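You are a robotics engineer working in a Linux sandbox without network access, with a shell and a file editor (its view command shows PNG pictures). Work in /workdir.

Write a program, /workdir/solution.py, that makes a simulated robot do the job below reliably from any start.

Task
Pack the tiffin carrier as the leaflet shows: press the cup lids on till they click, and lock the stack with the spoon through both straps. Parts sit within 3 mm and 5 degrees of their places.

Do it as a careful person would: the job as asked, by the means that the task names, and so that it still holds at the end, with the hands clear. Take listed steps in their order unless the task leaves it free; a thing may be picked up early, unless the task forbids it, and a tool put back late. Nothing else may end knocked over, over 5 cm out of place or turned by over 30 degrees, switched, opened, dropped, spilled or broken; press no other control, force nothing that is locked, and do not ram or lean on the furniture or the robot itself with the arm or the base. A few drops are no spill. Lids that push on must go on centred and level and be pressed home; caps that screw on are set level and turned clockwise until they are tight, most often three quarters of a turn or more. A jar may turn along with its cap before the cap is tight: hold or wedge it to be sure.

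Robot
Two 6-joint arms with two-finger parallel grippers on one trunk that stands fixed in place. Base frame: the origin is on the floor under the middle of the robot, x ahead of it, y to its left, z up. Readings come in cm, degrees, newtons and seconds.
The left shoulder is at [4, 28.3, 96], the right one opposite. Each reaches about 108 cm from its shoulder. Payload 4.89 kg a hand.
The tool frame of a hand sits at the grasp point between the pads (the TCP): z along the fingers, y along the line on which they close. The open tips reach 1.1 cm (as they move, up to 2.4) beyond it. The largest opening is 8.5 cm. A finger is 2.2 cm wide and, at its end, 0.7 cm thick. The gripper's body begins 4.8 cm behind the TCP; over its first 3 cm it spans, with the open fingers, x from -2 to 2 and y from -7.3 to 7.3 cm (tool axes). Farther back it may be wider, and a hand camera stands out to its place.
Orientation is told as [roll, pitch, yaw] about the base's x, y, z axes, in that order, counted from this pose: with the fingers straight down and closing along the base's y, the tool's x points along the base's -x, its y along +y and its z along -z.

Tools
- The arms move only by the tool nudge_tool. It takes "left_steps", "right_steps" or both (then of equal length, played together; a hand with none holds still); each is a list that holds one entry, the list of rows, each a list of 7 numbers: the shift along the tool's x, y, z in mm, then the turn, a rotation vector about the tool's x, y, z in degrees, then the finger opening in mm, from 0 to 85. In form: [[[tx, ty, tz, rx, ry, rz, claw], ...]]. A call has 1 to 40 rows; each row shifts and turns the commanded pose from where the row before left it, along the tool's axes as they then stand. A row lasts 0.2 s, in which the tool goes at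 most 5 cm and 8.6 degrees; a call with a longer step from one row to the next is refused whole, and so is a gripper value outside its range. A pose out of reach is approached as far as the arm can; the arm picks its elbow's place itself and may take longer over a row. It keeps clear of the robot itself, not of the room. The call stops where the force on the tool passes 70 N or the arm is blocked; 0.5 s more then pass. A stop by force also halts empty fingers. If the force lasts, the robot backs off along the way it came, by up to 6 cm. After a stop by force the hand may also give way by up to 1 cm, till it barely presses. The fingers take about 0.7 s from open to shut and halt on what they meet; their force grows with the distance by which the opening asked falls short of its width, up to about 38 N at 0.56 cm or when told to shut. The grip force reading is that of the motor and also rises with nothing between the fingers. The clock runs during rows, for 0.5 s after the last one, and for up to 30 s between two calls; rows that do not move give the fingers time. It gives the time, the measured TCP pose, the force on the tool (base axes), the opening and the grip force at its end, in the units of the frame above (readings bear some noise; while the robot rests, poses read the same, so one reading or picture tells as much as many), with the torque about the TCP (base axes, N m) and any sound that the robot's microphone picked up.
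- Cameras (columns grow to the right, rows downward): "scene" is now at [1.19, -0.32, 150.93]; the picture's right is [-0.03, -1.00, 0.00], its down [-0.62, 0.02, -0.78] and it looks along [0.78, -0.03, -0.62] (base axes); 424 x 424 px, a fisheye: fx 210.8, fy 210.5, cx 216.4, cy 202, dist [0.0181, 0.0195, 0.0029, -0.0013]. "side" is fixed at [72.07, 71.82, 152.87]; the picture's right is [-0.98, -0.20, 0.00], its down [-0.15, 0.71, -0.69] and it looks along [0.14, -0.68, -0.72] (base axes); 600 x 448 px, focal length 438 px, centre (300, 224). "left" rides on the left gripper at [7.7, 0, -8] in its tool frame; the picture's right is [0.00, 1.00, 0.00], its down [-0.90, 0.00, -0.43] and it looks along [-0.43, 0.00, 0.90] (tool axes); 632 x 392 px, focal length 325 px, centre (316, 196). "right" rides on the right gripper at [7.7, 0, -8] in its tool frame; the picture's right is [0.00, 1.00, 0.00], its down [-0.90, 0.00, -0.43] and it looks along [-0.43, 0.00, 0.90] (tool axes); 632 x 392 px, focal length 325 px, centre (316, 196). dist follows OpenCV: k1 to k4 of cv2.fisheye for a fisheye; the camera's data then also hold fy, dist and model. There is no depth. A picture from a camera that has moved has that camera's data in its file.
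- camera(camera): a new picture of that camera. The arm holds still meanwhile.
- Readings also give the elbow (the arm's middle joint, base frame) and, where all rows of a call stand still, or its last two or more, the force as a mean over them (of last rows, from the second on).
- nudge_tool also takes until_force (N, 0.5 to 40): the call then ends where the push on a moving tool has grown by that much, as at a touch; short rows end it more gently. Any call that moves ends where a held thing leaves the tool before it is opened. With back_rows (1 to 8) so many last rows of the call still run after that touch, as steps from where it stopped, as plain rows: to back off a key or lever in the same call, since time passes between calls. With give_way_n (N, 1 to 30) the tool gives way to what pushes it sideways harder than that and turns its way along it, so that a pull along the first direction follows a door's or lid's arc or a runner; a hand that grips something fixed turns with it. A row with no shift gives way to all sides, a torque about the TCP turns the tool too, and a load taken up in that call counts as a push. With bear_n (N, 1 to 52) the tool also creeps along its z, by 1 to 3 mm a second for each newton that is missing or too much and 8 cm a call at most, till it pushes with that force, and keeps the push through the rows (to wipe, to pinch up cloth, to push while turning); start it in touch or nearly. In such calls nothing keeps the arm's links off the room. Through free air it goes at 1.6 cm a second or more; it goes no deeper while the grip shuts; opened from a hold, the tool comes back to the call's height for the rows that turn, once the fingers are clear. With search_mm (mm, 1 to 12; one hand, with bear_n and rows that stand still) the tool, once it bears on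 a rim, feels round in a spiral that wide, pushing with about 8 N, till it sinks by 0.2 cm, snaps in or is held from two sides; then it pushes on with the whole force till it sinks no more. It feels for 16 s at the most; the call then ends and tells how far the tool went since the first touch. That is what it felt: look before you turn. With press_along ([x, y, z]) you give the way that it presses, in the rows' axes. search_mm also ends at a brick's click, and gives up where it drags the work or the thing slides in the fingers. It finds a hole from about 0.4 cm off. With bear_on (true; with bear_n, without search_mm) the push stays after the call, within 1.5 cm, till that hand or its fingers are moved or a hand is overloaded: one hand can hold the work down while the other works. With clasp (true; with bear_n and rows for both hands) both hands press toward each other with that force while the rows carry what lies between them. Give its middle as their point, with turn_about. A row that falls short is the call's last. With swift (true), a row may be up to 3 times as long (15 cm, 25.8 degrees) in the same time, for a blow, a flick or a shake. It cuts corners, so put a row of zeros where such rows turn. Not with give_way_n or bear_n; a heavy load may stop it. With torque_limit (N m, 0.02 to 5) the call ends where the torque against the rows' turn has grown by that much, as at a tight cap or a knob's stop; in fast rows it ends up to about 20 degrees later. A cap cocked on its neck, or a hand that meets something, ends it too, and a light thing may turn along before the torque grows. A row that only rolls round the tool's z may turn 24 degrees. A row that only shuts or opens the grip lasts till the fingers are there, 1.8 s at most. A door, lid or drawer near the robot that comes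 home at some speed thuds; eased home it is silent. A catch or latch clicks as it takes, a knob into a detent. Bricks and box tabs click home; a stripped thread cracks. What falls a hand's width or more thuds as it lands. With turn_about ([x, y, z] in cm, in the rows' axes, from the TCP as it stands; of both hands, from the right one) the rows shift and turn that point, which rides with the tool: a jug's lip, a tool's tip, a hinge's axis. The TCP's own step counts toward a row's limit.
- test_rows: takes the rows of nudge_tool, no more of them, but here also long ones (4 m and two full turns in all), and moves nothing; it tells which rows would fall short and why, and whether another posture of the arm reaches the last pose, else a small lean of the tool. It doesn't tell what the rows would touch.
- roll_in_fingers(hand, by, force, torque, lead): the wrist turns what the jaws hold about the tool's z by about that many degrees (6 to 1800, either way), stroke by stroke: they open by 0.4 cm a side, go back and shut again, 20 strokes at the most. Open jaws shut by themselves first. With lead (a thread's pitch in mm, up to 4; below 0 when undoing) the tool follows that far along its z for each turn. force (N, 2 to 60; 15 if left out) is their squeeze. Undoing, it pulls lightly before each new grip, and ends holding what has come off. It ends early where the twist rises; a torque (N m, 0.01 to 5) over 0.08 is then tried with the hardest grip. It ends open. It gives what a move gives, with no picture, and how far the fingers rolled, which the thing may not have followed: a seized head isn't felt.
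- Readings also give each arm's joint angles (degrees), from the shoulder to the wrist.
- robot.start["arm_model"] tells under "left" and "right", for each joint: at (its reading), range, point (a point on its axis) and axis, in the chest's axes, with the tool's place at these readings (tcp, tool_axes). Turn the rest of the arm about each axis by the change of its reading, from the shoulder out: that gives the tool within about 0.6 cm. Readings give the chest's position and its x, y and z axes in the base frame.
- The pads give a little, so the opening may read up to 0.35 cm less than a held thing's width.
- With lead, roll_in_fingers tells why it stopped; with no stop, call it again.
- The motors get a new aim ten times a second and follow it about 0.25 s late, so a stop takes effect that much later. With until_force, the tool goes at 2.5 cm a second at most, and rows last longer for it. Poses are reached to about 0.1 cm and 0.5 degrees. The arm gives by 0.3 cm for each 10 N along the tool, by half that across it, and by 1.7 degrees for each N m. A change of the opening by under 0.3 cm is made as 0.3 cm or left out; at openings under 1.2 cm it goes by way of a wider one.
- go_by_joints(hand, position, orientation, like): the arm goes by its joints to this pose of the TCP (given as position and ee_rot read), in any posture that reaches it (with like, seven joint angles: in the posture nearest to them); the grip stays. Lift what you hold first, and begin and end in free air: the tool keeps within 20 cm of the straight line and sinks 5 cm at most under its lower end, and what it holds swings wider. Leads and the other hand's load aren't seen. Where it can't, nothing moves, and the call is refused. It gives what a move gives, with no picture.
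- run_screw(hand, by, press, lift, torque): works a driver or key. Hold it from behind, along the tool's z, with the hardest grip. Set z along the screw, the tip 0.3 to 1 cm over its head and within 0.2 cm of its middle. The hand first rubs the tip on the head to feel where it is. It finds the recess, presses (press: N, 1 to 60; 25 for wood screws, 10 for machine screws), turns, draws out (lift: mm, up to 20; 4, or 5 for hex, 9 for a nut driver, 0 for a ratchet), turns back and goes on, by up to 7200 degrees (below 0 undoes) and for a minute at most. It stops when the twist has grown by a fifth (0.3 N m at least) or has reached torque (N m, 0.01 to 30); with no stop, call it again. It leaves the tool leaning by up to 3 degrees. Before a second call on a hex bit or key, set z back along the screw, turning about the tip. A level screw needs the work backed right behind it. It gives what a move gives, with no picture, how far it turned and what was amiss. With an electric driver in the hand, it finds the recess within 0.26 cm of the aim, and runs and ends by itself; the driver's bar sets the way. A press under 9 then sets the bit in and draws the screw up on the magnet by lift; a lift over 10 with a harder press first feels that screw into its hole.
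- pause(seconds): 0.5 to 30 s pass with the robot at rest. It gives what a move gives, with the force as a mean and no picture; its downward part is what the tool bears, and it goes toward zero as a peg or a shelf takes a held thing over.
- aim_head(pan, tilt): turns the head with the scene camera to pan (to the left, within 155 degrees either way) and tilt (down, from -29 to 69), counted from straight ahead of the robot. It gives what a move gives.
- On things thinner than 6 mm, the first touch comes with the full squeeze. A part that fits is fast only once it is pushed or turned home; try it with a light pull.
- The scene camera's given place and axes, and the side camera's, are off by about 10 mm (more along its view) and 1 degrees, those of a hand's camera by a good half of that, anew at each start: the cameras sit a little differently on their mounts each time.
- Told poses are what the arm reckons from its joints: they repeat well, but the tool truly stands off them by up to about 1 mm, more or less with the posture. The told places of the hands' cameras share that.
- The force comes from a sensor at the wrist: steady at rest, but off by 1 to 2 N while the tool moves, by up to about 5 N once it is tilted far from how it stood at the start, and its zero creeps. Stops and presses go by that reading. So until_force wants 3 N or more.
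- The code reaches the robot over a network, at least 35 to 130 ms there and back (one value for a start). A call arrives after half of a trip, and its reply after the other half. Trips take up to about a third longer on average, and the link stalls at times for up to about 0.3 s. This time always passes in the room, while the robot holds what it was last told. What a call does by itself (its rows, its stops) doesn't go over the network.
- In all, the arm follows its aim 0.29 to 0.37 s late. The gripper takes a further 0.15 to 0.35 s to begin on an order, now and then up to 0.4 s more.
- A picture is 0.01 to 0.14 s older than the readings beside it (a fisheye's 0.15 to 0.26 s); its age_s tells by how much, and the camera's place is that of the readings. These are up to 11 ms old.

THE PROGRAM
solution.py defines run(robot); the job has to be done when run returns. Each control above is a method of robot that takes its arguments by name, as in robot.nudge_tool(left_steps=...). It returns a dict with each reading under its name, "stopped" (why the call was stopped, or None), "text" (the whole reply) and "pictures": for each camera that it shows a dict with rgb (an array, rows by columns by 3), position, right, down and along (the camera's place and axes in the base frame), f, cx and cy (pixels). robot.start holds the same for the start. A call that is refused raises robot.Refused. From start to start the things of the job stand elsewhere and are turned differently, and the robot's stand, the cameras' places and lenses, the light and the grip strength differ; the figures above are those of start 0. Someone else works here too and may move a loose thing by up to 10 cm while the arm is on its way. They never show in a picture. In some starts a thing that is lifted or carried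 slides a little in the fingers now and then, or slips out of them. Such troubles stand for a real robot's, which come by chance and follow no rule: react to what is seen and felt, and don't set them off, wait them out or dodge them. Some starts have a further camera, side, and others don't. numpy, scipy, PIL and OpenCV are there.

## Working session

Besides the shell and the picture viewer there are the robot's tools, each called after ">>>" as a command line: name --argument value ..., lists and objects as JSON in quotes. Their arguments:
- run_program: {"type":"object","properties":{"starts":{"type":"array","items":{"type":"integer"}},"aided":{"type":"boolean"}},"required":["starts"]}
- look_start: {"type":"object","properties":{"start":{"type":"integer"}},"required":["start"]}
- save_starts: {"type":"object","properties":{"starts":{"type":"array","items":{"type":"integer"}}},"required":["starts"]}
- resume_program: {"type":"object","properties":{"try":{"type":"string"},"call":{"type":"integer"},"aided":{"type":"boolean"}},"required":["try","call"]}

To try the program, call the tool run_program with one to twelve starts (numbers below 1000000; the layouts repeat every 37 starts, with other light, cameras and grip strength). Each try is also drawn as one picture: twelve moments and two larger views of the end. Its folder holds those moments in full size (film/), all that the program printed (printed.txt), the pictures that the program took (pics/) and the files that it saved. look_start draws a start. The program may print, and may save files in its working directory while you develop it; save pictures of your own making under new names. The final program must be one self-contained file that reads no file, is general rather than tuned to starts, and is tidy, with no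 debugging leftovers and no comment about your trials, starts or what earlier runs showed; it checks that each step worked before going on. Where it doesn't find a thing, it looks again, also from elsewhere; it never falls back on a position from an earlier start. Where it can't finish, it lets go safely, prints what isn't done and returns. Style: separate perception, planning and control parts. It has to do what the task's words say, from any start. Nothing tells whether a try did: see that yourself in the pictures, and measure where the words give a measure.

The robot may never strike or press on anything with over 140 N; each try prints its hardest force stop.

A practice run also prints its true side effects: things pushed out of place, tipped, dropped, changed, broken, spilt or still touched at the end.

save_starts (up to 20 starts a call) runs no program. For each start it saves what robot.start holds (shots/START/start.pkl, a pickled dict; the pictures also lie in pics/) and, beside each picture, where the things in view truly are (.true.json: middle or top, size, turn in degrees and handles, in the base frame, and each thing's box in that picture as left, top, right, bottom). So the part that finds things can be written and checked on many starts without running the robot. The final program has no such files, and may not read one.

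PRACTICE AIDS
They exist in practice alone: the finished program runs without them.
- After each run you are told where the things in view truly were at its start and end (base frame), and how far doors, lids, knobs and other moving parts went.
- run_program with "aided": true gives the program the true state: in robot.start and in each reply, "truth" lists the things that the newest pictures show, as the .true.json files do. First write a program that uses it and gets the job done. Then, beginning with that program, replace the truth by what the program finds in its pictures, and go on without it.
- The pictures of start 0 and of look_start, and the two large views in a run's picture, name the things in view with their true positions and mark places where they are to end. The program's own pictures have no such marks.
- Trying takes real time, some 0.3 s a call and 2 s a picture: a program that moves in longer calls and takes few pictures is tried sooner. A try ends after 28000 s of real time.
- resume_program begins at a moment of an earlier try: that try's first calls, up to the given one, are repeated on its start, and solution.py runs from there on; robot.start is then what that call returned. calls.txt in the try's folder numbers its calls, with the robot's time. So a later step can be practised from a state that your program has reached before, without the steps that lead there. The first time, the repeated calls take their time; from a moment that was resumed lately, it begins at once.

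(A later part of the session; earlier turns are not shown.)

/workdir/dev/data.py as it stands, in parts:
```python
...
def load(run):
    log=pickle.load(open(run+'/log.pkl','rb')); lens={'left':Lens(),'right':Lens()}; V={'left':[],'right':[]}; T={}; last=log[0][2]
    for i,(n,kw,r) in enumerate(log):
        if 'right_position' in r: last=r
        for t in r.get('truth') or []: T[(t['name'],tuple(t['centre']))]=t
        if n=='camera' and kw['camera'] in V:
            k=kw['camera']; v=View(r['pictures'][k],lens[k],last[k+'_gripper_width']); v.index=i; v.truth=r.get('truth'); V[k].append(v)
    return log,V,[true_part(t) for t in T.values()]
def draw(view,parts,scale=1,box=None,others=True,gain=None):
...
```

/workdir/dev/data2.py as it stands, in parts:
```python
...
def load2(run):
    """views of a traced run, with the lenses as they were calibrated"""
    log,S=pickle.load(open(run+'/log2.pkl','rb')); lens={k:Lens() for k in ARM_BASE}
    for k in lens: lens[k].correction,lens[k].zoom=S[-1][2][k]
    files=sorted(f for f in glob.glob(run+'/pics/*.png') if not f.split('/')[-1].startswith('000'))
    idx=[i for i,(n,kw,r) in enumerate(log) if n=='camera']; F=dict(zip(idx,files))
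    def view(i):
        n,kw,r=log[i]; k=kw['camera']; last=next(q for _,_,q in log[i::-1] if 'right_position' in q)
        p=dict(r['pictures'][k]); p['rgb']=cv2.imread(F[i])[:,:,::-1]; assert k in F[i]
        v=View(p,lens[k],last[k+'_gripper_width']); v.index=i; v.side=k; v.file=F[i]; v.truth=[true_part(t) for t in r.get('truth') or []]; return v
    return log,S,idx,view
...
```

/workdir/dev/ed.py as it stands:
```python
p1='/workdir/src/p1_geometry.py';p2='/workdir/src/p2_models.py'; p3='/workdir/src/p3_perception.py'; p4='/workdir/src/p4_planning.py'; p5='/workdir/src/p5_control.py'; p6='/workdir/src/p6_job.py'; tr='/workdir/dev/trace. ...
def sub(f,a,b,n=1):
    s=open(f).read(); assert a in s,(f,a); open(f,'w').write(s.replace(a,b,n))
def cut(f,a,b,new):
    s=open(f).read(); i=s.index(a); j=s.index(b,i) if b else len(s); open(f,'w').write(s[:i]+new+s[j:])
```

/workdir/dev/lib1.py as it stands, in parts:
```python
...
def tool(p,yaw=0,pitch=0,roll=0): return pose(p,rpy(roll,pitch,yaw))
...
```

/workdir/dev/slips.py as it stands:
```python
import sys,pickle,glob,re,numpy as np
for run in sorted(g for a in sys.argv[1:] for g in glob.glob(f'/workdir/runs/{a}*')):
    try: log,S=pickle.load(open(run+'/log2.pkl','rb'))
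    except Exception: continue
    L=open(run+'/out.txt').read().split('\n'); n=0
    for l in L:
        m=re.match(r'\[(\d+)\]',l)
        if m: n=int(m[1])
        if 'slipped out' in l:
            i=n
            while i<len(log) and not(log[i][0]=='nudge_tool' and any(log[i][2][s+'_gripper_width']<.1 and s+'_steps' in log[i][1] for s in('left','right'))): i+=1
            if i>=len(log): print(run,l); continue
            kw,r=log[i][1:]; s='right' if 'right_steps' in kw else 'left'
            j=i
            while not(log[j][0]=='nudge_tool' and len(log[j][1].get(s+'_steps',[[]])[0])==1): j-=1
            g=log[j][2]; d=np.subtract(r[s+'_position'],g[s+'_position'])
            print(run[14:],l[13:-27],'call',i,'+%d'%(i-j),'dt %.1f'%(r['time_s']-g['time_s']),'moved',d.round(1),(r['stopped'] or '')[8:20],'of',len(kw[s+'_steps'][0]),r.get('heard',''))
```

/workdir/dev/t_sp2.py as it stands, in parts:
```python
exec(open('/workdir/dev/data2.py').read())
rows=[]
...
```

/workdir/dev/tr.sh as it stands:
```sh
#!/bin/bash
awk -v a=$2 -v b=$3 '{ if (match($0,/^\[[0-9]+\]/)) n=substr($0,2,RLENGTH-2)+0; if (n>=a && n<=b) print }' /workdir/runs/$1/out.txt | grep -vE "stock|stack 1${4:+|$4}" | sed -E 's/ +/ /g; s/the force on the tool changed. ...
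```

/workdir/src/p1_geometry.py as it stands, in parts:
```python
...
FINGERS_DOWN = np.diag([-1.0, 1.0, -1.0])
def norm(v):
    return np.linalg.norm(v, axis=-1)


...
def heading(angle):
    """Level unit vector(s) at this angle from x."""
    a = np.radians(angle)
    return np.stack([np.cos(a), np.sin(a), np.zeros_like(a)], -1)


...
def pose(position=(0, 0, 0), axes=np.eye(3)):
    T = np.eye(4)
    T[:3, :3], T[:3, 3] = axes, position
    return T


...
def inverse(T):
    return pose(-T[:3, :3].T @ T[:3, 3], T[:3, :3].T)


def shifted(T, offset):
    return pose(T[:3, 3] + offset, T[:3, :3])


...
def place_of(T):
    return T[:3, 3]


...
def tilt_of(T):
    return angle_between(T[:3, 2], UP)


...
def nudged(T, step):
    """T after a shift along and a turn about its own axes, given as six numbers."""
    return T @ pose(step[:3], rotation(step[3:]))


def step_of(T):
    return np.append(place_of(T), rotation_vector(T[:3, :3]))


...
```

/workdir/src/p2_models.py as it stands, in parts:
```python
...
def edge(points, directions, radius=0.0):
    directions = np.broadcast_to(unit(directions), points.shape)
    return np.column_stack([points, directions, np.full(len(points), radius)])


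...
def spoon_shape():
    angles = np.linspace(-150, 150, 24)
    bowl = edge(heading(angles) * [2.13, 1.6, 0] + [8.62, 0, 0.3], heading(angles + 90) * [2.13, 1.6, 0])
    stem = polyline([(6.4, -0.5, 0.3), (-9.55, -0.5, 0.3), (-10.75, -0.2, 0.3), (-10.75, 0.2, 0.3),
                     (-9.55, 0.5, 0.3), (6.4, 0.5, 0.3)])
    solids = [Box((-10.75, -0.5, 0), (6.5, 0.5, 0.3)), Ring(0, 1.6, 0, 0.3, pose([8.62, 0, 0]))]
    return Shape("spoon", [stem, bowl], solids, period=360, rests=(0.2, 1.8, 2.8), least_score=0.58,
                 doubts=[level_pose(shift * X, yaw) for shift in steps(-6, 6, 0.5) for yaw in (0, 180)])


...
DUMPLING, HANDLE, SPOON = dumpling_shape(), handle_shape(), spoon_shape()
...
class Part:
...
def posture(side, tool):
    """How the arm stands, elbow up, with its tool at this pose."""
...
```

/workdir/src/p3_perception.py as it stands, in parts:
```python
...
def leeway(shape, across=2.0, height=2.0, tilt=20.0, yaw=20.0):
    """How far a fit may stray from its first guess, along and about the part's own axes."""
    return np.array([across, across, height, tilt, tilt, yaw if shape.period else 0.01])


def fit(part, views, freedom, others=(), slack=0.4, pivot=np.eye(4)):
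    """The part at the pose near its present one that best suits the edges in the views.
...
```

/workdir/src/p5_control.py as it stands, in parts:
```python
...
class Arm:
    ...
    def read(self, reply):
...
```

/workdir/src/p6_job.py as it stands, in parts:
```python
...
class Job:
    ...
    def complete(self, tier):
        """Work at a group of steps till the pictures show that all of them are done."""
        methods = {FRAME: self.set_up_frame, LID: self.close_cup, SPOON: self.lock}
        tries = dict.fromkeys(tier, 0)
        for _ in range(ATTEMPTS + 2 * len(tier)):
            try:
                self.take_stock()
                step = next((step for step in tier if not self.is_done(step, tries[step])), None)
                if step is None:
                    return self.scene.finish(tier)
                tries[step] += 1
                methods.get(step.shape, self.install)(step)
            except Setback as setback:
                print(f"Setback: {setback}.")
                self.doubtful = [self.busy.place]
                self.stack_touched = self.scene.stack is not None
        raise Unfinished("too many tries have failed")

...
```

View /workdir/pics/m1.png

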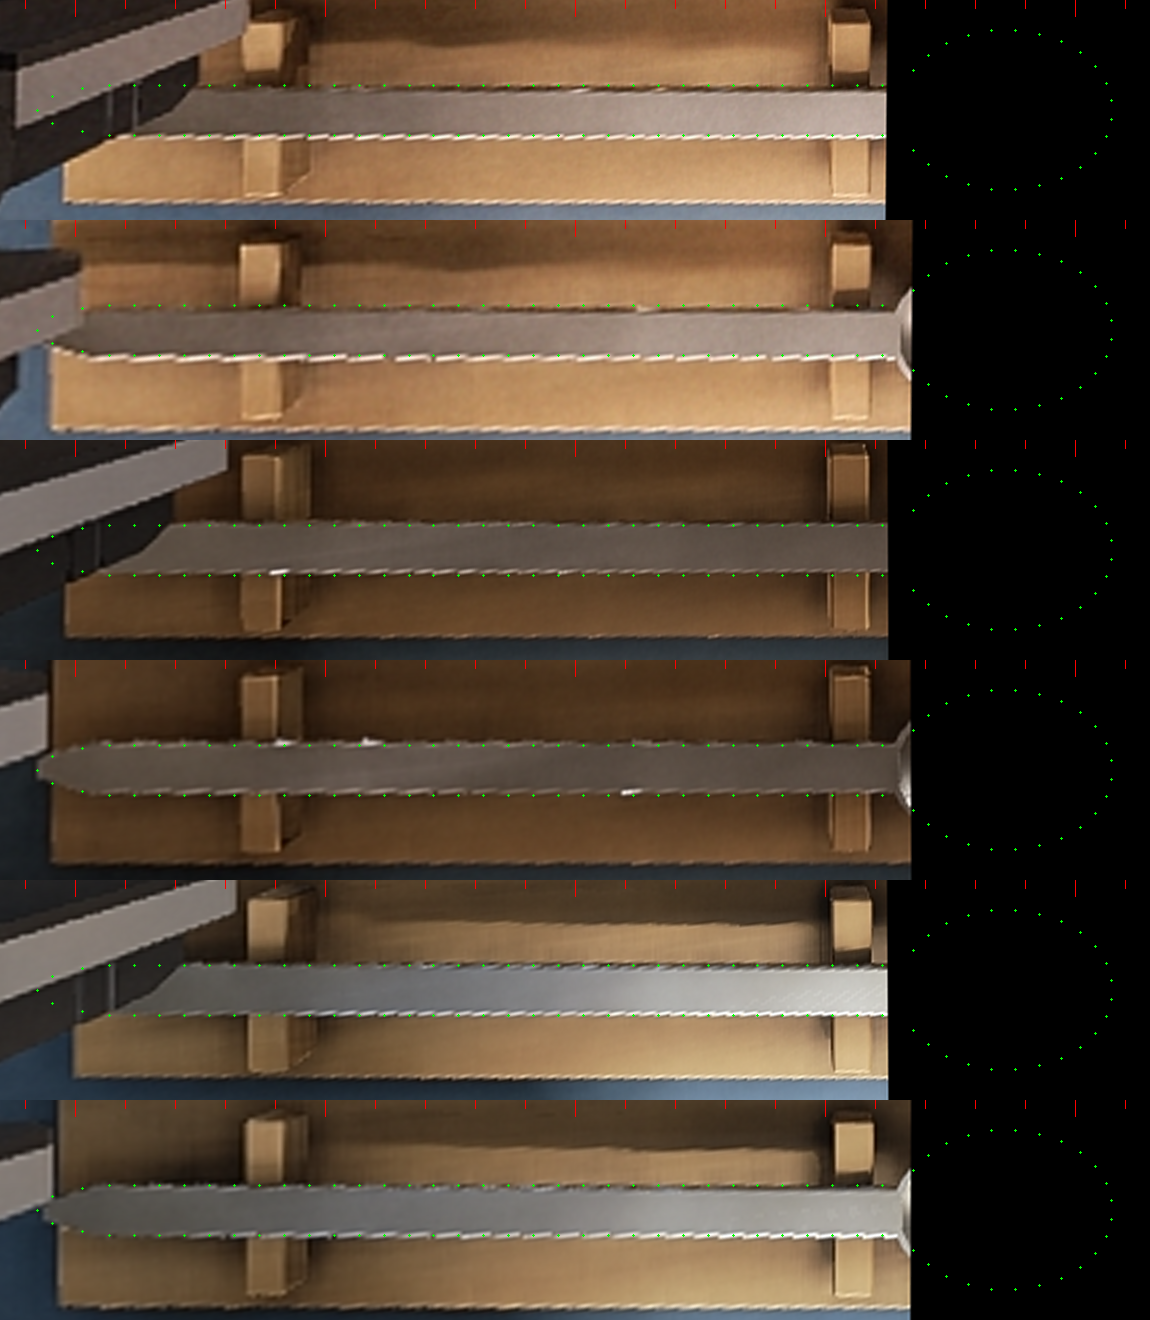

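```bash
cd /workdir; python3 - <<'E'
exec(open('/workdir/dev/ed.py').read())
sub(p2,"""    bowl = edge(heading(angles) * [2.13, 1.6, 0] + [8.62, 0, 0.3], heading(angles + 90) * [2.13, 1.6, 0])""","""    bowl = edge(heading(angles) * [2.2, 1.6, 0] + [8.55, 0, 0.3], heading(angles + 90) * [2.2, 1.6, 0])""")
sub(p2,"(-10.75, -0.2, 0.3), (-10.75, 0.2, 0.3)","(-10.75, -0.15, 0.3), (-10.75, 0.15, 0.3)")
sub(p2,"pose([8.62, 0, 0])","pose([8.55, 0, 0])")
sub('/workdir/dev/data2.py',"    idx=[i for i,(n,kw,r) in enumerate(log) if n=='camera']; F=dict(zip(idx,files))","    files.sort(key=lambda f:int(f.split('/')[-1].split('_')[0])); idx=[i for i,(n,kw,r) in enumerate(log) if n=='camera']; F=dict(zip(idx,files[-len(idx):]))")
E
cat > dev/t_sp3.py <<'E'
exec(open('/workdir/dev/data2.py').read())
log,S,idx,view=load2('/workdir/runs/025_start6')
v2,v4=view(2),view(4); sp=[p for p in v4.truth if p.shape is SPOON][0]
sp=fit(sp,[v2,v4],leeway(SPOON,height=.01,tilt=.01)); print(sp.place,sp.score)
def toolat(i):
    r=log[i][2]; return pose(r['right_position'],Rotation.from_euler('xyz',r['right_ee_rot'],degrees=True).as_matrix()@FINGERS_DOWN)
bias=place_of(toolat(3))-place_of(v4.tool); print(bias)
H=inverse(shifted(toolat(7),-bias))@sp.pose
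ims=[]
for i in (10,13,38):
    v=view(i); p=Part(SPOON,v.tool@H); print(i,p.place,tilt_of(p.pose),[ (q.place,q.tilt) for q in v.truth if q.shape is SPOON])
    q=fit(p,[v],[.3,.1,.3,1,3,2],slack=.2,pivot=pose([8.55,0,.2])); print('   fit',step_of(inverse(p.pose@pose([8.55,0,.2]))@q.pose@pose([8.55,0,.2])),q.score)
    ims.append(draw(v,[p],5,(270,212,352,392)))
cv2.imwrite('/workdir/pics/m1.png',np.hstack(ims))
E
OMP_NUM_THREADS=1 python3 dev/t_sp3.py
```

```text
Traceback (most recent call last):
  File "/workdir/dev/t_sp3.py", line 3, in <module>
    v2,v4=view(2),view(4); sp=[p for p in v4.truth if p.shape is SPOON][0]
          ~~~~^^^
  File "<string>", line 11, in view
  File "<string>", line 7, in true_part
KeyError: 'relish board'
```

View /workdir/pics/m1.png

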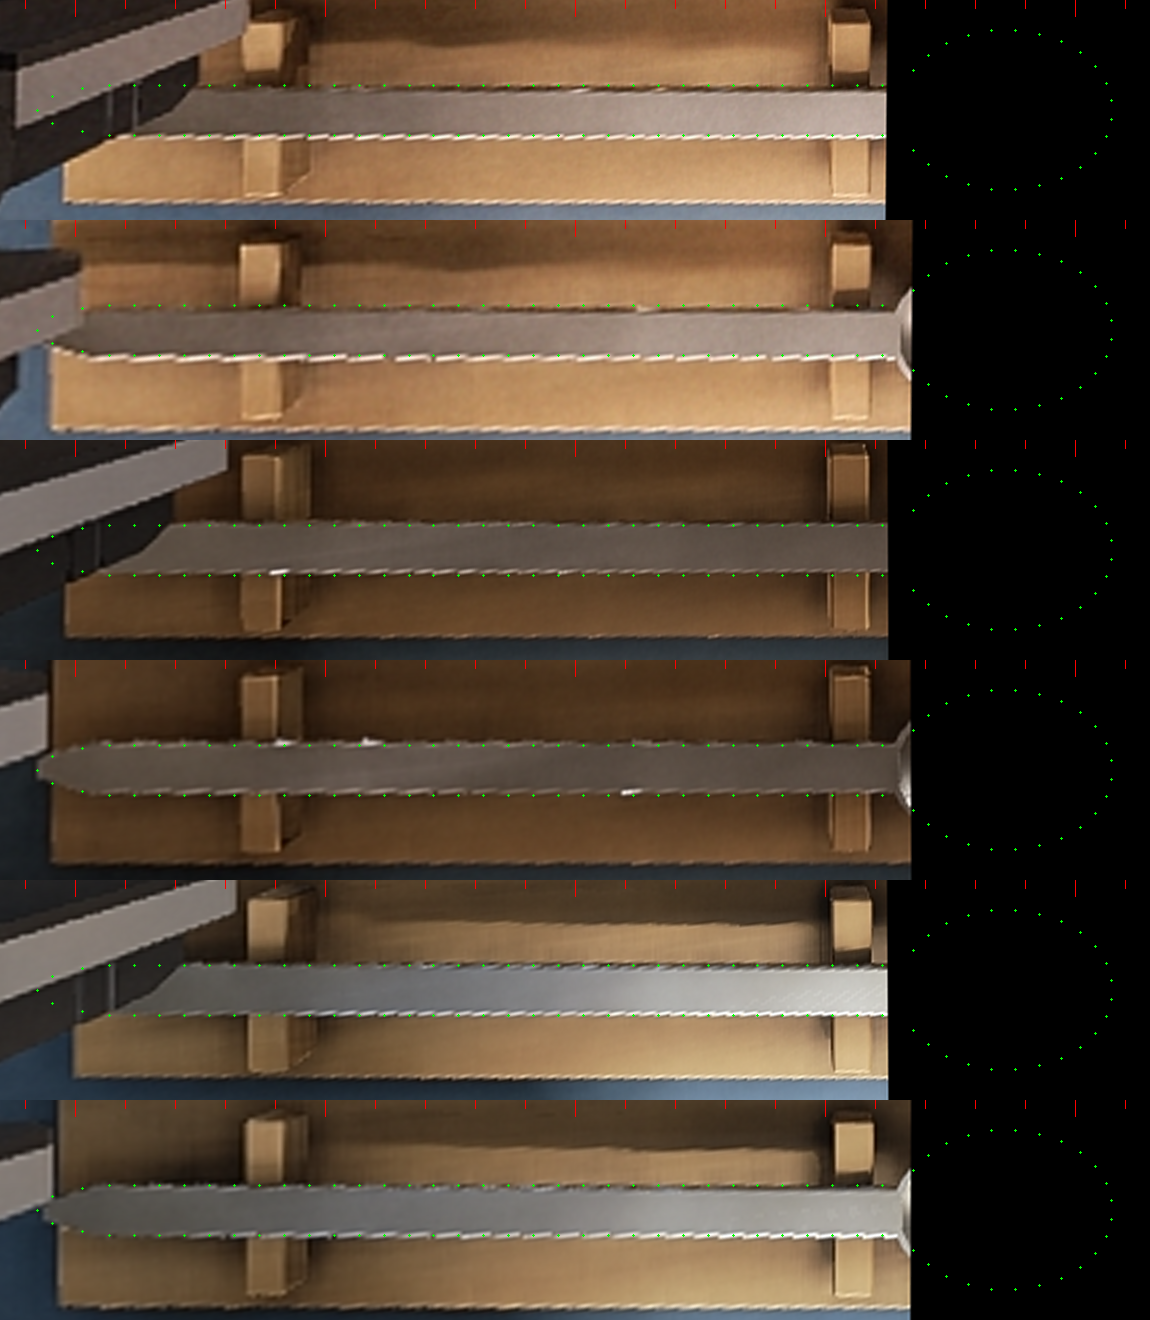

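```bash
cd /workdir; sed -i "s/for t in r.get('truth') or \[\]\]; return v/for t in r.get('truth') or [] if t['name'] in SH]; return v/" dev/data2.py; OMP_NUM_THREADS=1 python3 dev/t_sp3.py
```

```text
[ 92.31 -29.51  76.8 ] 0.650067960621441
[ 0.   -0.08  0.08]
10 [ 68.94 -26.23  90.72] 0.5668068733269962 [(array([ 69. , -26.4,  90.7]), 0)]
   fit [ 0.02 -0.01 -0.08  0.06  0.06 -0.21] 0.5751337277723056
13 [ 69.   -23.52  90.76] 0.8292497888092009 [(array([ 69. , -23.6,  90.7]), 1)]
   fit [ 0.01 -0.02 -0.1  -0.02 -0.12 -0.37] 0.574411514963319
38 [ 69.09 -22.68  90.7 ] 2.7050370710998983 [(array([ 69.1, -22.8,  90.8]), 2)]
   fit [ 0.03 -0.01 -0.07  0.04  0.33 -0.21] 0.5345928524136547
```

View /workdir/pics/m1.png

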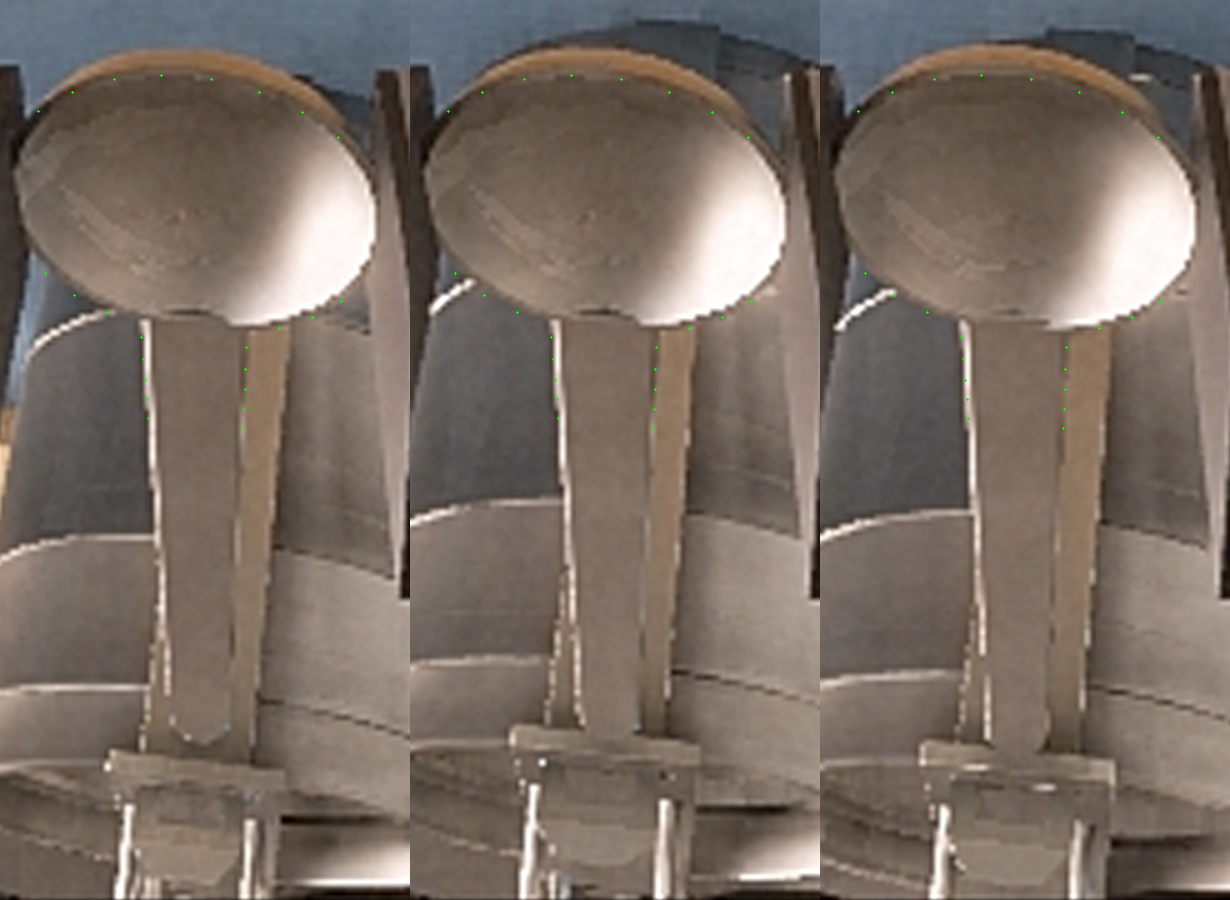

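```bash
cd /workdir; for r in runs/022_*; do echo "$r: $(grep -E '^(Setback|Stopped)' $r/out.txt | cut -c1-70 | sed 's/Setback: //' | uniq -c | tr -s ' ' | tr '\n' '|' | cut -c1-420)"; done; cat > dev/moves.py <<'E'
# moves.py RUNPREFIX: things that jumped between two pictures while no hand was closed
import sys,pickle,glob,numpy as np
for run in sorted(glob.glob(f'/workdir/runs/{sys.argv[1]}_*')):
    try: log,S=pickle.load(open(run+'/log2.pkl','rb'))
    except Exception: continue
    seen={}; closed=[]; where=None
    for i,(n,kw,r) in enumerate(log):
        if n=='nudge_tool':
            s='right' if 'right_steps' in kw else 'left'; where=np.array(r[s+'_position'])
            if kw[s+'_steps'][0][-1][6] in (0,36.6) or abs(kw[s+'_steps'][0][-1][6]-36.6)<.01: closed.append(i)
        T=r.get('truth') or []
        if n not in('camera','start'): continue
        for name in {t['name'] for t in T}:
            now=[t for t in T if t['name']==name]
            for t in now:
                c=np.array(t['centre']); old=seen.get(name,[])
                d=[np.linalg.norm(c-o[0]) for o in old]
                if d and 1<min(d)<11 and abs(c[2]-old[int(np.argmin(d))][0][2])<2.2 and len(now)>=len(old):
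                    o=old[int(np.argmin(d))]
                    print(run.split('/')[-1],name,f'{o[1]}->{i} t={r.get("time_s")} from',o[0],'by',np.round(c-o[0],1),'yaw',t['yaw']-o[2],'tilt',t['tilt'],'hand',where,'closed' if any(o[1]<k<i for k in closed) else 'OPEN')
            keep=[o for o in seen.get(name,[]) if len(now)<len(seen[name]) and min(np.linalg.norm(np.array(t['centre'])-o[0]) for t in now)>1][:max(0,len(seen.get(name,[]))-len(now))]
            seen[name]=[(np.array(t['centre']),i,t['yaw']) for t in now]+keep
E
python3 dev/moves.py 022 | grep -E "OPEN|frame" | cut -c1-170 | head -40
```

```text
runs/022_start0:  7 there is no clear way.| 1 Stopped: too many tries have failed. Not done: flatbread tin, cover, h|
runs/022_start1:  17 the arm was held up on its way.| 1 Stopped: too many tries have failed. Not done: green relish, red relis|
runs/022_start10:  1 the frame slipped out of the fingers.| 7 there is no clear way.| 1 Stopped: too many tries have failed. Not done: frame, first deep tin, |
runs/022_start2:  1 the divider won't go down.| 1 the hand touched something.| 12 there is no clear way.| 1 Stopped: too many tries have failed. Not done: divider, dumpling 1, du| 6 there is no clear way.|
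runs/022_start22:  7 there is no clear way.| 1 Stopped: too many tries have failed. Not done: first deep tin, green r|
runs/022_start3:  1 the fingers didn't close on the cup.| 1 the deep tin won't go down.| 1 the flatbread tin won't go down.| 2 the cover won't go down.| 1 Stopped: no spoon yet. Not done: spoon|
runs/022_start36:  1 Stopped: there is no clear way. Not done: frame, first deep tin, green|
runs/022_start4:  1 the fingers didn't close on the frame.| 1 the frame slipped out of the fingers.| 2 the cup slipped out of the fingers.| 1 the lid slipped out of the fingers.| 11 the fingers didn't close on the lid.| 1 Stopped: too many tries have failed. Not done: green relish, red relis|
runs/022_start5:  1 there is no clear way.| 1 the hand touched something.| 1 the fingers didn't close on the lid.| 1 Stopped: the hands can't get at the lid. Not done: green relish, red r|
runs/022_start6:  1 Stopped: no spoon yet. Not done: spoon|
runs/022_start7:  1 Stopped: no spoon yet. Not done: spoon|
runs/022_start8:  15 the carrier isn't where it was.| 1 Stopped: too many tries have failed. Not done: green relish, red relis|
022_start10 tiffin frame 34->37 t=None from [84.9 -2.6 83.2] by [4.8 7.3 0. ] yaw -2.0 tilt 0 hand [83.87 -5.93 96.89] OPEN
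022_start3 relish cup 162->164 t=None from [ 64.8 -47.7  77.1] by [4.9 3.2 0. ] yaw 2.0 tilt 0 hand [ 65.33 -47.92  83.19] OPEN
022_start4 tiffin frame 37->39 t=None from [88.1 -3.3 83.2] by [-8.3  1.6  0. ] yaw -1.0 tilt 0 hand [82.47 -6.15 95.86] OPEN
022_start4 tiffin frame 59->66 t=None from [79.8 -1.7 83.2] by [-4.6 -1.6  0. ] yaw 39.0 tilt 0 hand [74.91 -5.51 96.67] closed
022_start5 relish cup lid 268->270 t=None from [ 73.  -29.8  76.7] by [-2. -6.  0.] yaw -267.0 tilt 0 hand [ 64.84 -43.19  82.52] OPEN
022_start8 relish cup 192->195 t=None from [68.8 -6.  76.4] by [ 3.8 -1.9  0. ] yaw 137.0 tilt 0 hand [ 72.15 -39.98  88.06] OPEN
022_start8 relish cup 192->195 t=None from [68.8 -6.  76.4] by [-1.6 -0.6  0. ] yaw 112.0 tilt 0 hand [ 72.15 -39.98  88.06] OPEN
022_start8 relish cup 192->195 t=None from [68.8 -6.  76.4] by [-0.3 -5.4  0. ] yaw 12.0 tilt 0 hand [ 72.15 -39.98  88.06] OPEN
022_start8 tiffin frame 192->195 t=None from [70.4 -3.3 83.2] by [-0.8 -4.9  0. ] yaw 12.0 tilt 0 hand [ 72.15 -39.98  88.06] OPEN
022_start8 deep tiffin tin 192->195 t=None from [70.4 -3.4 77.4] by [-0.9 -4.8  0. ] yaw 12.0 tilt 0 hand [ 72.15 -39.98  88.06] OPEN
```

```bash
cd /workdir; python3 dev/slips.py 022 | cut -c1-200 | head -40; dev/tr.sh 022_start4 0 400 "follow|stack|SEAT" | cut -c1-130 | head -70
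```

```text
022_start10 frame  call 106 +2 dt 3.6 moved [0.1 0.  3.5] in row 10 (l of 10 
022_start4 frame  call 64 +3 dt 6.0 moved [-2.9 -7.5  3.7] in row 8 (ri of 11 
022_start4 cup  call 240 +3 dt 4.3 moved [-0.1  0.   3.5]  of 3 
022_start4 cup  call 240 +3 dt 4.3 moved [-0.1  0.   3.5]  of 3 
022_start4 lid  call 306 +3 dt 5.8 moved [ 0.  -0.1 21. ] in row 8 (ri of 8 thud
[34] survey missing [] [0.44, 0.45] 
 {'left': (array([ 0.19, 0.5 , 0.13, -0.35, -0.1 , -0.02]), -0.13), 'right': (array([ 0.22, 0.08, -0.16, -0.3 , 0.39, -0.22]), -0.
 handle:0.78/1 spoon:0.77/2 lid:0.68/0 cup:0.67/0 lid:0.66/0 cup:0.62/1 cup:0.62/1 divider:0.60/0 dumpling:0.61/0 dumpling:0.61/1 
[34] PICK frame [88.12 -3.2 73.75] right slant 15 merit 1.41 t=129 sim=74
Setback: the fingers didn't close on the frame.
[45] look over [82.38 -6.17 92.32] []
[55] now missing [] frame s0.69 tilt 0.2/0 err [-0.08 0.16 -0.11] yaw -0.1
[55] PICK frame [79.72 -1.54 73.84] right slant 0 merit 1.65 t=170 sim=123
[64] REPLY stopped in row 8 (right hand): the held thing left the tool; the commanded pose is now the measured one 
Setback: the frame slipped out of the fingers.
[64] look over [ 70.89 -11.08 95.94] ['frame']
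[74] now missing [] frame s0.68 tilt 0.2/0 err [-0.13 0.09 -0.13] yaw -0.1
[74] PICK frame [75.07 -3.21 73.82] right slant 0 merit 1.67 t=203 sim=163
[84] held frame s0.69 tilt 0.4/1 err [-0.14 0.13 -0.21] yaw 0.3 moved [0.06 0.01 0.13 0.32 0.35 0.14]
[87] lowered -0.24 miss [ 0.07 0.03 -0.24] F [ 0.1 1. -1.7] w 0.28
[97] PICK deep tin [64.7 11.09 75.74] left slant 0 merit 1.67 t=248 sim=213
[110] held deep tin s0.62 tilt 1.3/0 err [ 0.1 -0.14 0.13] moved [ 0.04 0.01 -0.07 0.6 -1.21 -0.01]
[113] held deep tin s0.61 tilt 0.8/1 err [ 0.08 -0.05 0.18] moved [-0. 0.01 0.02 0.44 0.5 -0.06]
[116] lowered 0.23 miss [0.01 0. 0.23] F [ 0.4 -0.2 0.9] w 0.39
[130] PICK cup [ 65.93 -21.36 75.5 ] right slant 0 merit 0.58 t=317 sim=288
[143] held cup s0.78 tilt 0.4/1 err [ 0.07 0.14 -0.23] moved [-0.05 0. 0.04 -0.07 -0.52 -0. ]
[146] held cup s0.70 tilt 0.1/1 err [ 0.06 0.1 -0.21] moved [-0.01 -0. 0.03 -0.12 -0.28 -0. ]
[149] lowered -0.21 miss [-0.03 -0.03 -0.21] F [-0.2 1.3 1.2] w 4.67
[163] PICK cup [ 65.97 -29.2 75.51] right slant 14 merit 0.73 t=390 sim=367
[177] held cup s0.71 tilt 0.6/1 err [-0.03 0.09 -0.11] moved [ 0.02 -0. 0.06 -0.34 -0.1 -0.18]
[180] held cup s0.81 tilt 0.4/1 err [-0.04 0.06 -0.15] moved [ 0. -0.01 0. -0.28 -0.28 -0.17]
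[183] lowered -0.10 miss [ 0.01 0.02 -0.1 ] F [0.3 0.3 0.6] w 4.71
[197] PICK cup [ 65.98 -36.92 75.5 ] right slant 14 merit 0.74 t=460 sim=446
[209] REPLY stopped in row 3 (right hand): the held thing left the tool; the commanded pose is now the measured one thud
Setback: the cup slipped out of the fingers.
[220] look over [ 67.61 -28.92 100.42] ['cup']
[231] now missing [] cup s0.70 tilt 0.4/0 err [-0.09 0.18 -0.13]
[231] PICK cup [ 67.91 -35.22 75.47] right slant 14 merit 0.74 t=517 sim=512
[239] REPLY stopped in row 7 (right hand): the held thing left the tool; the commanded pose is now the measured one 
Setback: the cup slipped out of the fingers.
[252] look over [ 68.46 -35.25 82.71] ['cup']
[263] now missing [] cup s0.64 tilt 1.3/0 err [-0.06 0.12 -0.12]
[263] PICK cup [ 67.84 -35.18 75.48] right slant 14 merit 0.74 t=556 sim=575
[275] held cup s0.63 tilt 0.8/0 err [ 0.03 0.12 -0.22] moved [-0.05 0.01 0.04 0.03 -0.8 0.03]
[278] held cup s0.69 tilt 0.2/1 err [ 0.02 0.09 -0.17] moved [ 0. -0. -0.01 -0.01 -0.1 -0.01]
[281] lowered -0.13 miss [ 0.05 0.05 -0.13] F [-0.2 -0.9 1.6] w 4.71
[295] PICK lid [ 73.69 -29.12 75.48] right slant 0 merit 0.83 t=620 sim=653
[306] REPLY stopped in row 8 (right hand): the held thing left the tool; the commanded pose is now the measured one thud
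Setback: the lid slipped out of the fingers.
[316] look over [ 73.7 -29.14 99.97] []
[327] now missing [] lid s0.35 tilt 8.9 at [73.42 -5.95 77.2 ]
[327] PICK lid [73.42 -5.95 77.2 ] right slant 8 merit 0.66 t=666 sim=712
Setback: the fingers didn't close on the lid.
[347] look over [73.65 -5.78 80.77] []
[359] now missing [] lid s0.34 tilt 14.2 at [73.55 -5.89 76.94]
[359] PICK lid [73.55 -5.89 76.94] right slant 8 merit 0.17 t=713 sim=778
Setback: the fingers didn't close on the lid.
[379] look over [73.88 -5.51 80.49] []
[391] now missing [] lid s0.35 tilt 12.9 at [73.63 -5.87 77.01]
[391] PICK lid [73.63 -5.87 77.01] right slant 8 merit 0.35 t=759 sim=844
Setback: the fingers didn't close on the lid.
```

```bash
cd /workdir; python3 - <<'E'
import pickle
log,S=pickle.load(open('runs/022_start1/log2.pkl','rb'))
for i in (116,118,119):
    n,kw,r=log[i]; print(i,n,len(kw.get('right_steps',[[]])[0]),r.get('right_position'),r.get('right_ee_rot'),r.get('right_joint angles')); print(r['text'][:400] if i==118 else '')
print([k for k in log[118][2]])
print(S[-1][1]['stack'])
E
cat runs/022_*/out.txt | grep -E "  stack [123]" | awk '{print $3, $5}' | sed 's/s//' | sort -k1,1 -k2,2n | awk '{a[$1]=a[$1]" "$2} END{for(k in a){n=split(a[k],b," "); print k,n,b[1],b[2],b[3],b[4],b[int(n/10)],b[int(n/2)],b[n]}}'; cat runs/022_*/out.txt | grep -E "follow [12] True" | awk '{k=$5; s=$6; if($6=="tin"){s=$7}; print k,s}' | sed 's/ s0/ 0/' | sort -k1,1 -k2,2n | awk '{a[$1]=a[$1]" "$2} END{for(k in a){n=split(a[k],b," "); print k,n,b[1],b[2],b[3],b[4],b[5],b[6],"|",b[int(n/2)],b[n]}}'
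```

```text
116 camera 0 None None None

118 nudge_tool 17 [47.32, -42.86, 97.62] [4.6, -17.3, -18.9] [-23.9, -17.6, 0.0, 136.2, 135.4, 83.9, -4.8]
time_s: 269.7
left_position: [41.94, 39.96, 108.02]
left_ee_rot: [0.0, 0.1, 0.0]
left_wrist_force: [-0.2, 0.4, 0.4]
left_mean force: [-0.2, 0.33, 0.03]
left_torque: [-0.07, -0.02, 0.0]
left_gripper_width: 8.51
left_grip_force: 0.1
left_joint angles: [-18.6, -21.6, 0.0, 116.4, 94.8, 90.0, -18.6]
left_elbow: [-8.61, 36.41, 135.49]
right_position: [47.32, -42.86, 97.62]
right_ee_rot: [4.6, -17.3, -18
119 nudge_tool 4 [47.27, -42.78, 90.17] [5.4, -17.1, -19.2] [-24.4, -8.5, 0.0, 143.5, 151.5, 83.1, -5.0]

['stopped', 'text', 'time_s', 'left_position', 'left_ee_rot', 'left_wrist_force', 'left_mean force', 'left_torque', 'left_gripper_width', 'left_grip_force', 'left_joint angles', 'left_elbow', 'right_position', 'right_ee_rot', 'right_wrist_force', 'right_mean force', 'right_torque', 'right_gripper_width', 'right_grip_force', 'right_joint angles', 'right_elbow', "right joints allow a turn about the tool's z of", 'chest position', 'chest axes', 'head pan, tilt', 'truth', 'pictures']
[[-0.7065928519810013, 0.7076203371366276, 0.0, 55.214590411049514], [-0.7076203371366276, -0.7065928519810013, 0.0, -44.16860722227984], [0.0, 0.0, 0.9999999999999999, 74.0], [0.0, 0.0, 0.0, 1.0]]
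1 97 0.48 0.50 0.51 0.51 0.52 0.60 0.77
2 97 0.48 0.49 0.50 0.50 0.52 0.60 0.74
3 119 0.47 0.48 0.48 0.48 0.51 0.56 0.71
flatbread 12 0.57 0.60 0.64 0.66 0.67 0.67 | 0.67 0.76
divider 10 0.53 0.55 0.61 0.62 0.67 0.68 | 0.67 0.72
deep 30 0.55 0.56 0.57 0.59 0.59 0.60 | 0.62 0.68
dumpling 26 0.44 0.45 0.46 0.46 0.47 0.47 | 0.53 0.69
lid 62 0.32 0.32 0.33 0.33 0.33 0.33 | 0.64 0.81
frame 26 0.38 0.55 0.58 0.64 0.64 0.67 | 0.69 0.73
cup 60 0.44 0.62 0.66 0.68 0.69 0.69 | 0.76 0.84
handle 6 0.72 0.74 0.76 0.77 0.83 0.84 | 0.76 0.84
cover 10 0.54 0.55 0.56 0.57 0.57 0.58 | 0.57 0.67
closed 14 cup cup cup cup cup cup | cup cup
```

```bash
cd /workdir; cat > /tmp/a.py <<'E'
exec(open('/workdir/dev/data2.py').read())
log,S=pickle.load(open('/workdir/runs/022_start1/log2.pkl','rb'))
def toolat(i,s='right'):
    r=log[i][2]; return pose(r[s+'_position'],Rotation.from_euler('xyz',r[s+'_ee_rot'],degrees=True).as_matrix()@FINGERS_DOWN)
for i in (118,119,120,121):
    if log[i][0]!='nudge_tool': continue
    j=max(k for k in range(i) if log[k][0]=='nudge_tool'); T=toolat(j)
    for row in log[i][1]['right_steps'][0]: T=nudged(T,np.array(row[:6])/[10,10,10,1,1,1])
    print(i,'target',place_of(T),posture('right',T).reach,'got',place_of(toolat(i)),posture('right',toolat(i)).reach,log[i][2]['right_joint angles'])
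print(log[119][2]['text'][-300:])
import glob
for run in sorted(glob.glob('/workdir/runs/022_*')):
    log,S=pickle.load(open(run+'/log2.pkl','rb'))
    R=[(round(posture(s,toolat(i,s)).reach,1),log[i][2][s+'_joint angles'][3:6]) for i in range(len(log)) if log[i][0]=='nudge_tool' for s in ('left','right')]
    print(run[-8:],min(R),max(R,key=lambda r:r[1][1]),min(R,key=lambda r:r[1][1]))
E
OMP_NUM_THREADS=1 python3 /tmp/a.py
```

```text
118 target [ 47.29 -42.85  97.63] 30.5686086177872 got [ 47.32 -42.86  97.62] 30.637627632479386 [-23.9, -17.6, 0.0, 136.2, 135.4, 83.9, -4.8]
119 target [ 47.29 -42.85  90.13] 25.776233342079895 got [ 47.27 -42.78  90.17] 25.834233851727284 [-24.4, -8.5, 0.0, 143.5, 151.5, 83.1, -5.0]
121 target [ 47.28 -42.79  95.98] 29.467783950981886 got [ 47.27 -42.82  95.98] 29.460693412149457 [-24.4, -16.1, 0.0, 138.0, 138.4, 83.1, -5.0]
ght_joint angles: [-24.4, -8.5, 0.0, 143.5, 151.5, 83.1, -5.0]
right_elbow: [0.49, -38.81, 138.01]
right joints allow a turn about the tool's z of: [180.0, -170.0]
chest position: [0.01, -0.01, 96.0]
chest axes: [[1.0, 0.0, 0.0], [0.0, 1.0, 0.0001], [0.0, -0.0001, 1.0]]
head pan, tilt: [-45.7, 47.1]
2_start0 (np.float64(43.0), [116.5, 95.0, 89.9]) (np.float64(66.2), [71.8, 135.6, 90.2]) (np.float64(78.8), [30.8, 79.3, 96.5])
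2_start1 (np.float64(15.4), [158.7, 176.3, 81.0]) (np.float64(15.4), [158.8, 176.4, 80.9]) (np.float64(78.4), [32.8, 85.2, 89.2])
_start10 (np.float64(43.0), [116.6, 95.1, 89.6]) (np.float64(73.4), [52.0, 114.1, 101.2]) (np.float64(78.0), [34.9, 83.4, 90.0])
2_start2 (np.float64(42.9), [116.8, 95.3, 89.9]) (np.float64(59.9), [85.7, 136.8, 85.9]) (np.float64(81.6), [1.2, 58.7, 96.0])
_start22 (np.float64(42.9), [116.8, 95.2, 90.0]) (np.float64(70.7), [60.2, 122.8, 91.1]) (np.float64(78.5), [32.2, 84.7, 90.2])
2_start3 (np.float64(42.9), [116.7, 94.9, 90.0]) (np.float64(53.4), [98.6, 149.2, 83.2]) (np.float64(76.0), [43.1, 77.2, 97.2])
_start36 (np.float64(43.1), [116.5, 95.0, 89.9]) (np.float64(46.6), [110.6, 109.2, 90.0]) (np.float64(78.1), [34.4, 83.4, 89.7])
2_start4 (np.float64(43.1), [116.4, 94.6, 90.0]) (np.float64(51.4), [102.1, 141.5, 87.0]) (np.float64(75.5), [45.0, 78.8, 98.5])
2_start5 (np.float64(42.9), [116.7, 95.1, 89.7]) (np.float64(55.4), [94.7, 144.8, 85.0]) (np.float64(77.2), [38.2, 75.9, 98.4])
2_start6 (np.float64(42.9), [116.7, 95.2, 89.7]) (np.float64(54.1), [97.2, 142.8, 86.4]) (np.float64(78.5), [32.5, 79.2, 104.0])
2_start7 (np.float64(43.1), [116.4, 94.7, 90.3]) (np.float64(47.5), [109.1, 150.0, 97.8]) (np.float64(76.1), [42.7, 77.2, 98.5])
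2_start8 (np.float64(42.8), [116.8, 95.6, 89.7]) (np.float64(54.4), [96.5, 142.4, 86.8]) (np.float64(72.6), [54.6, 60.3, 53.5])
```

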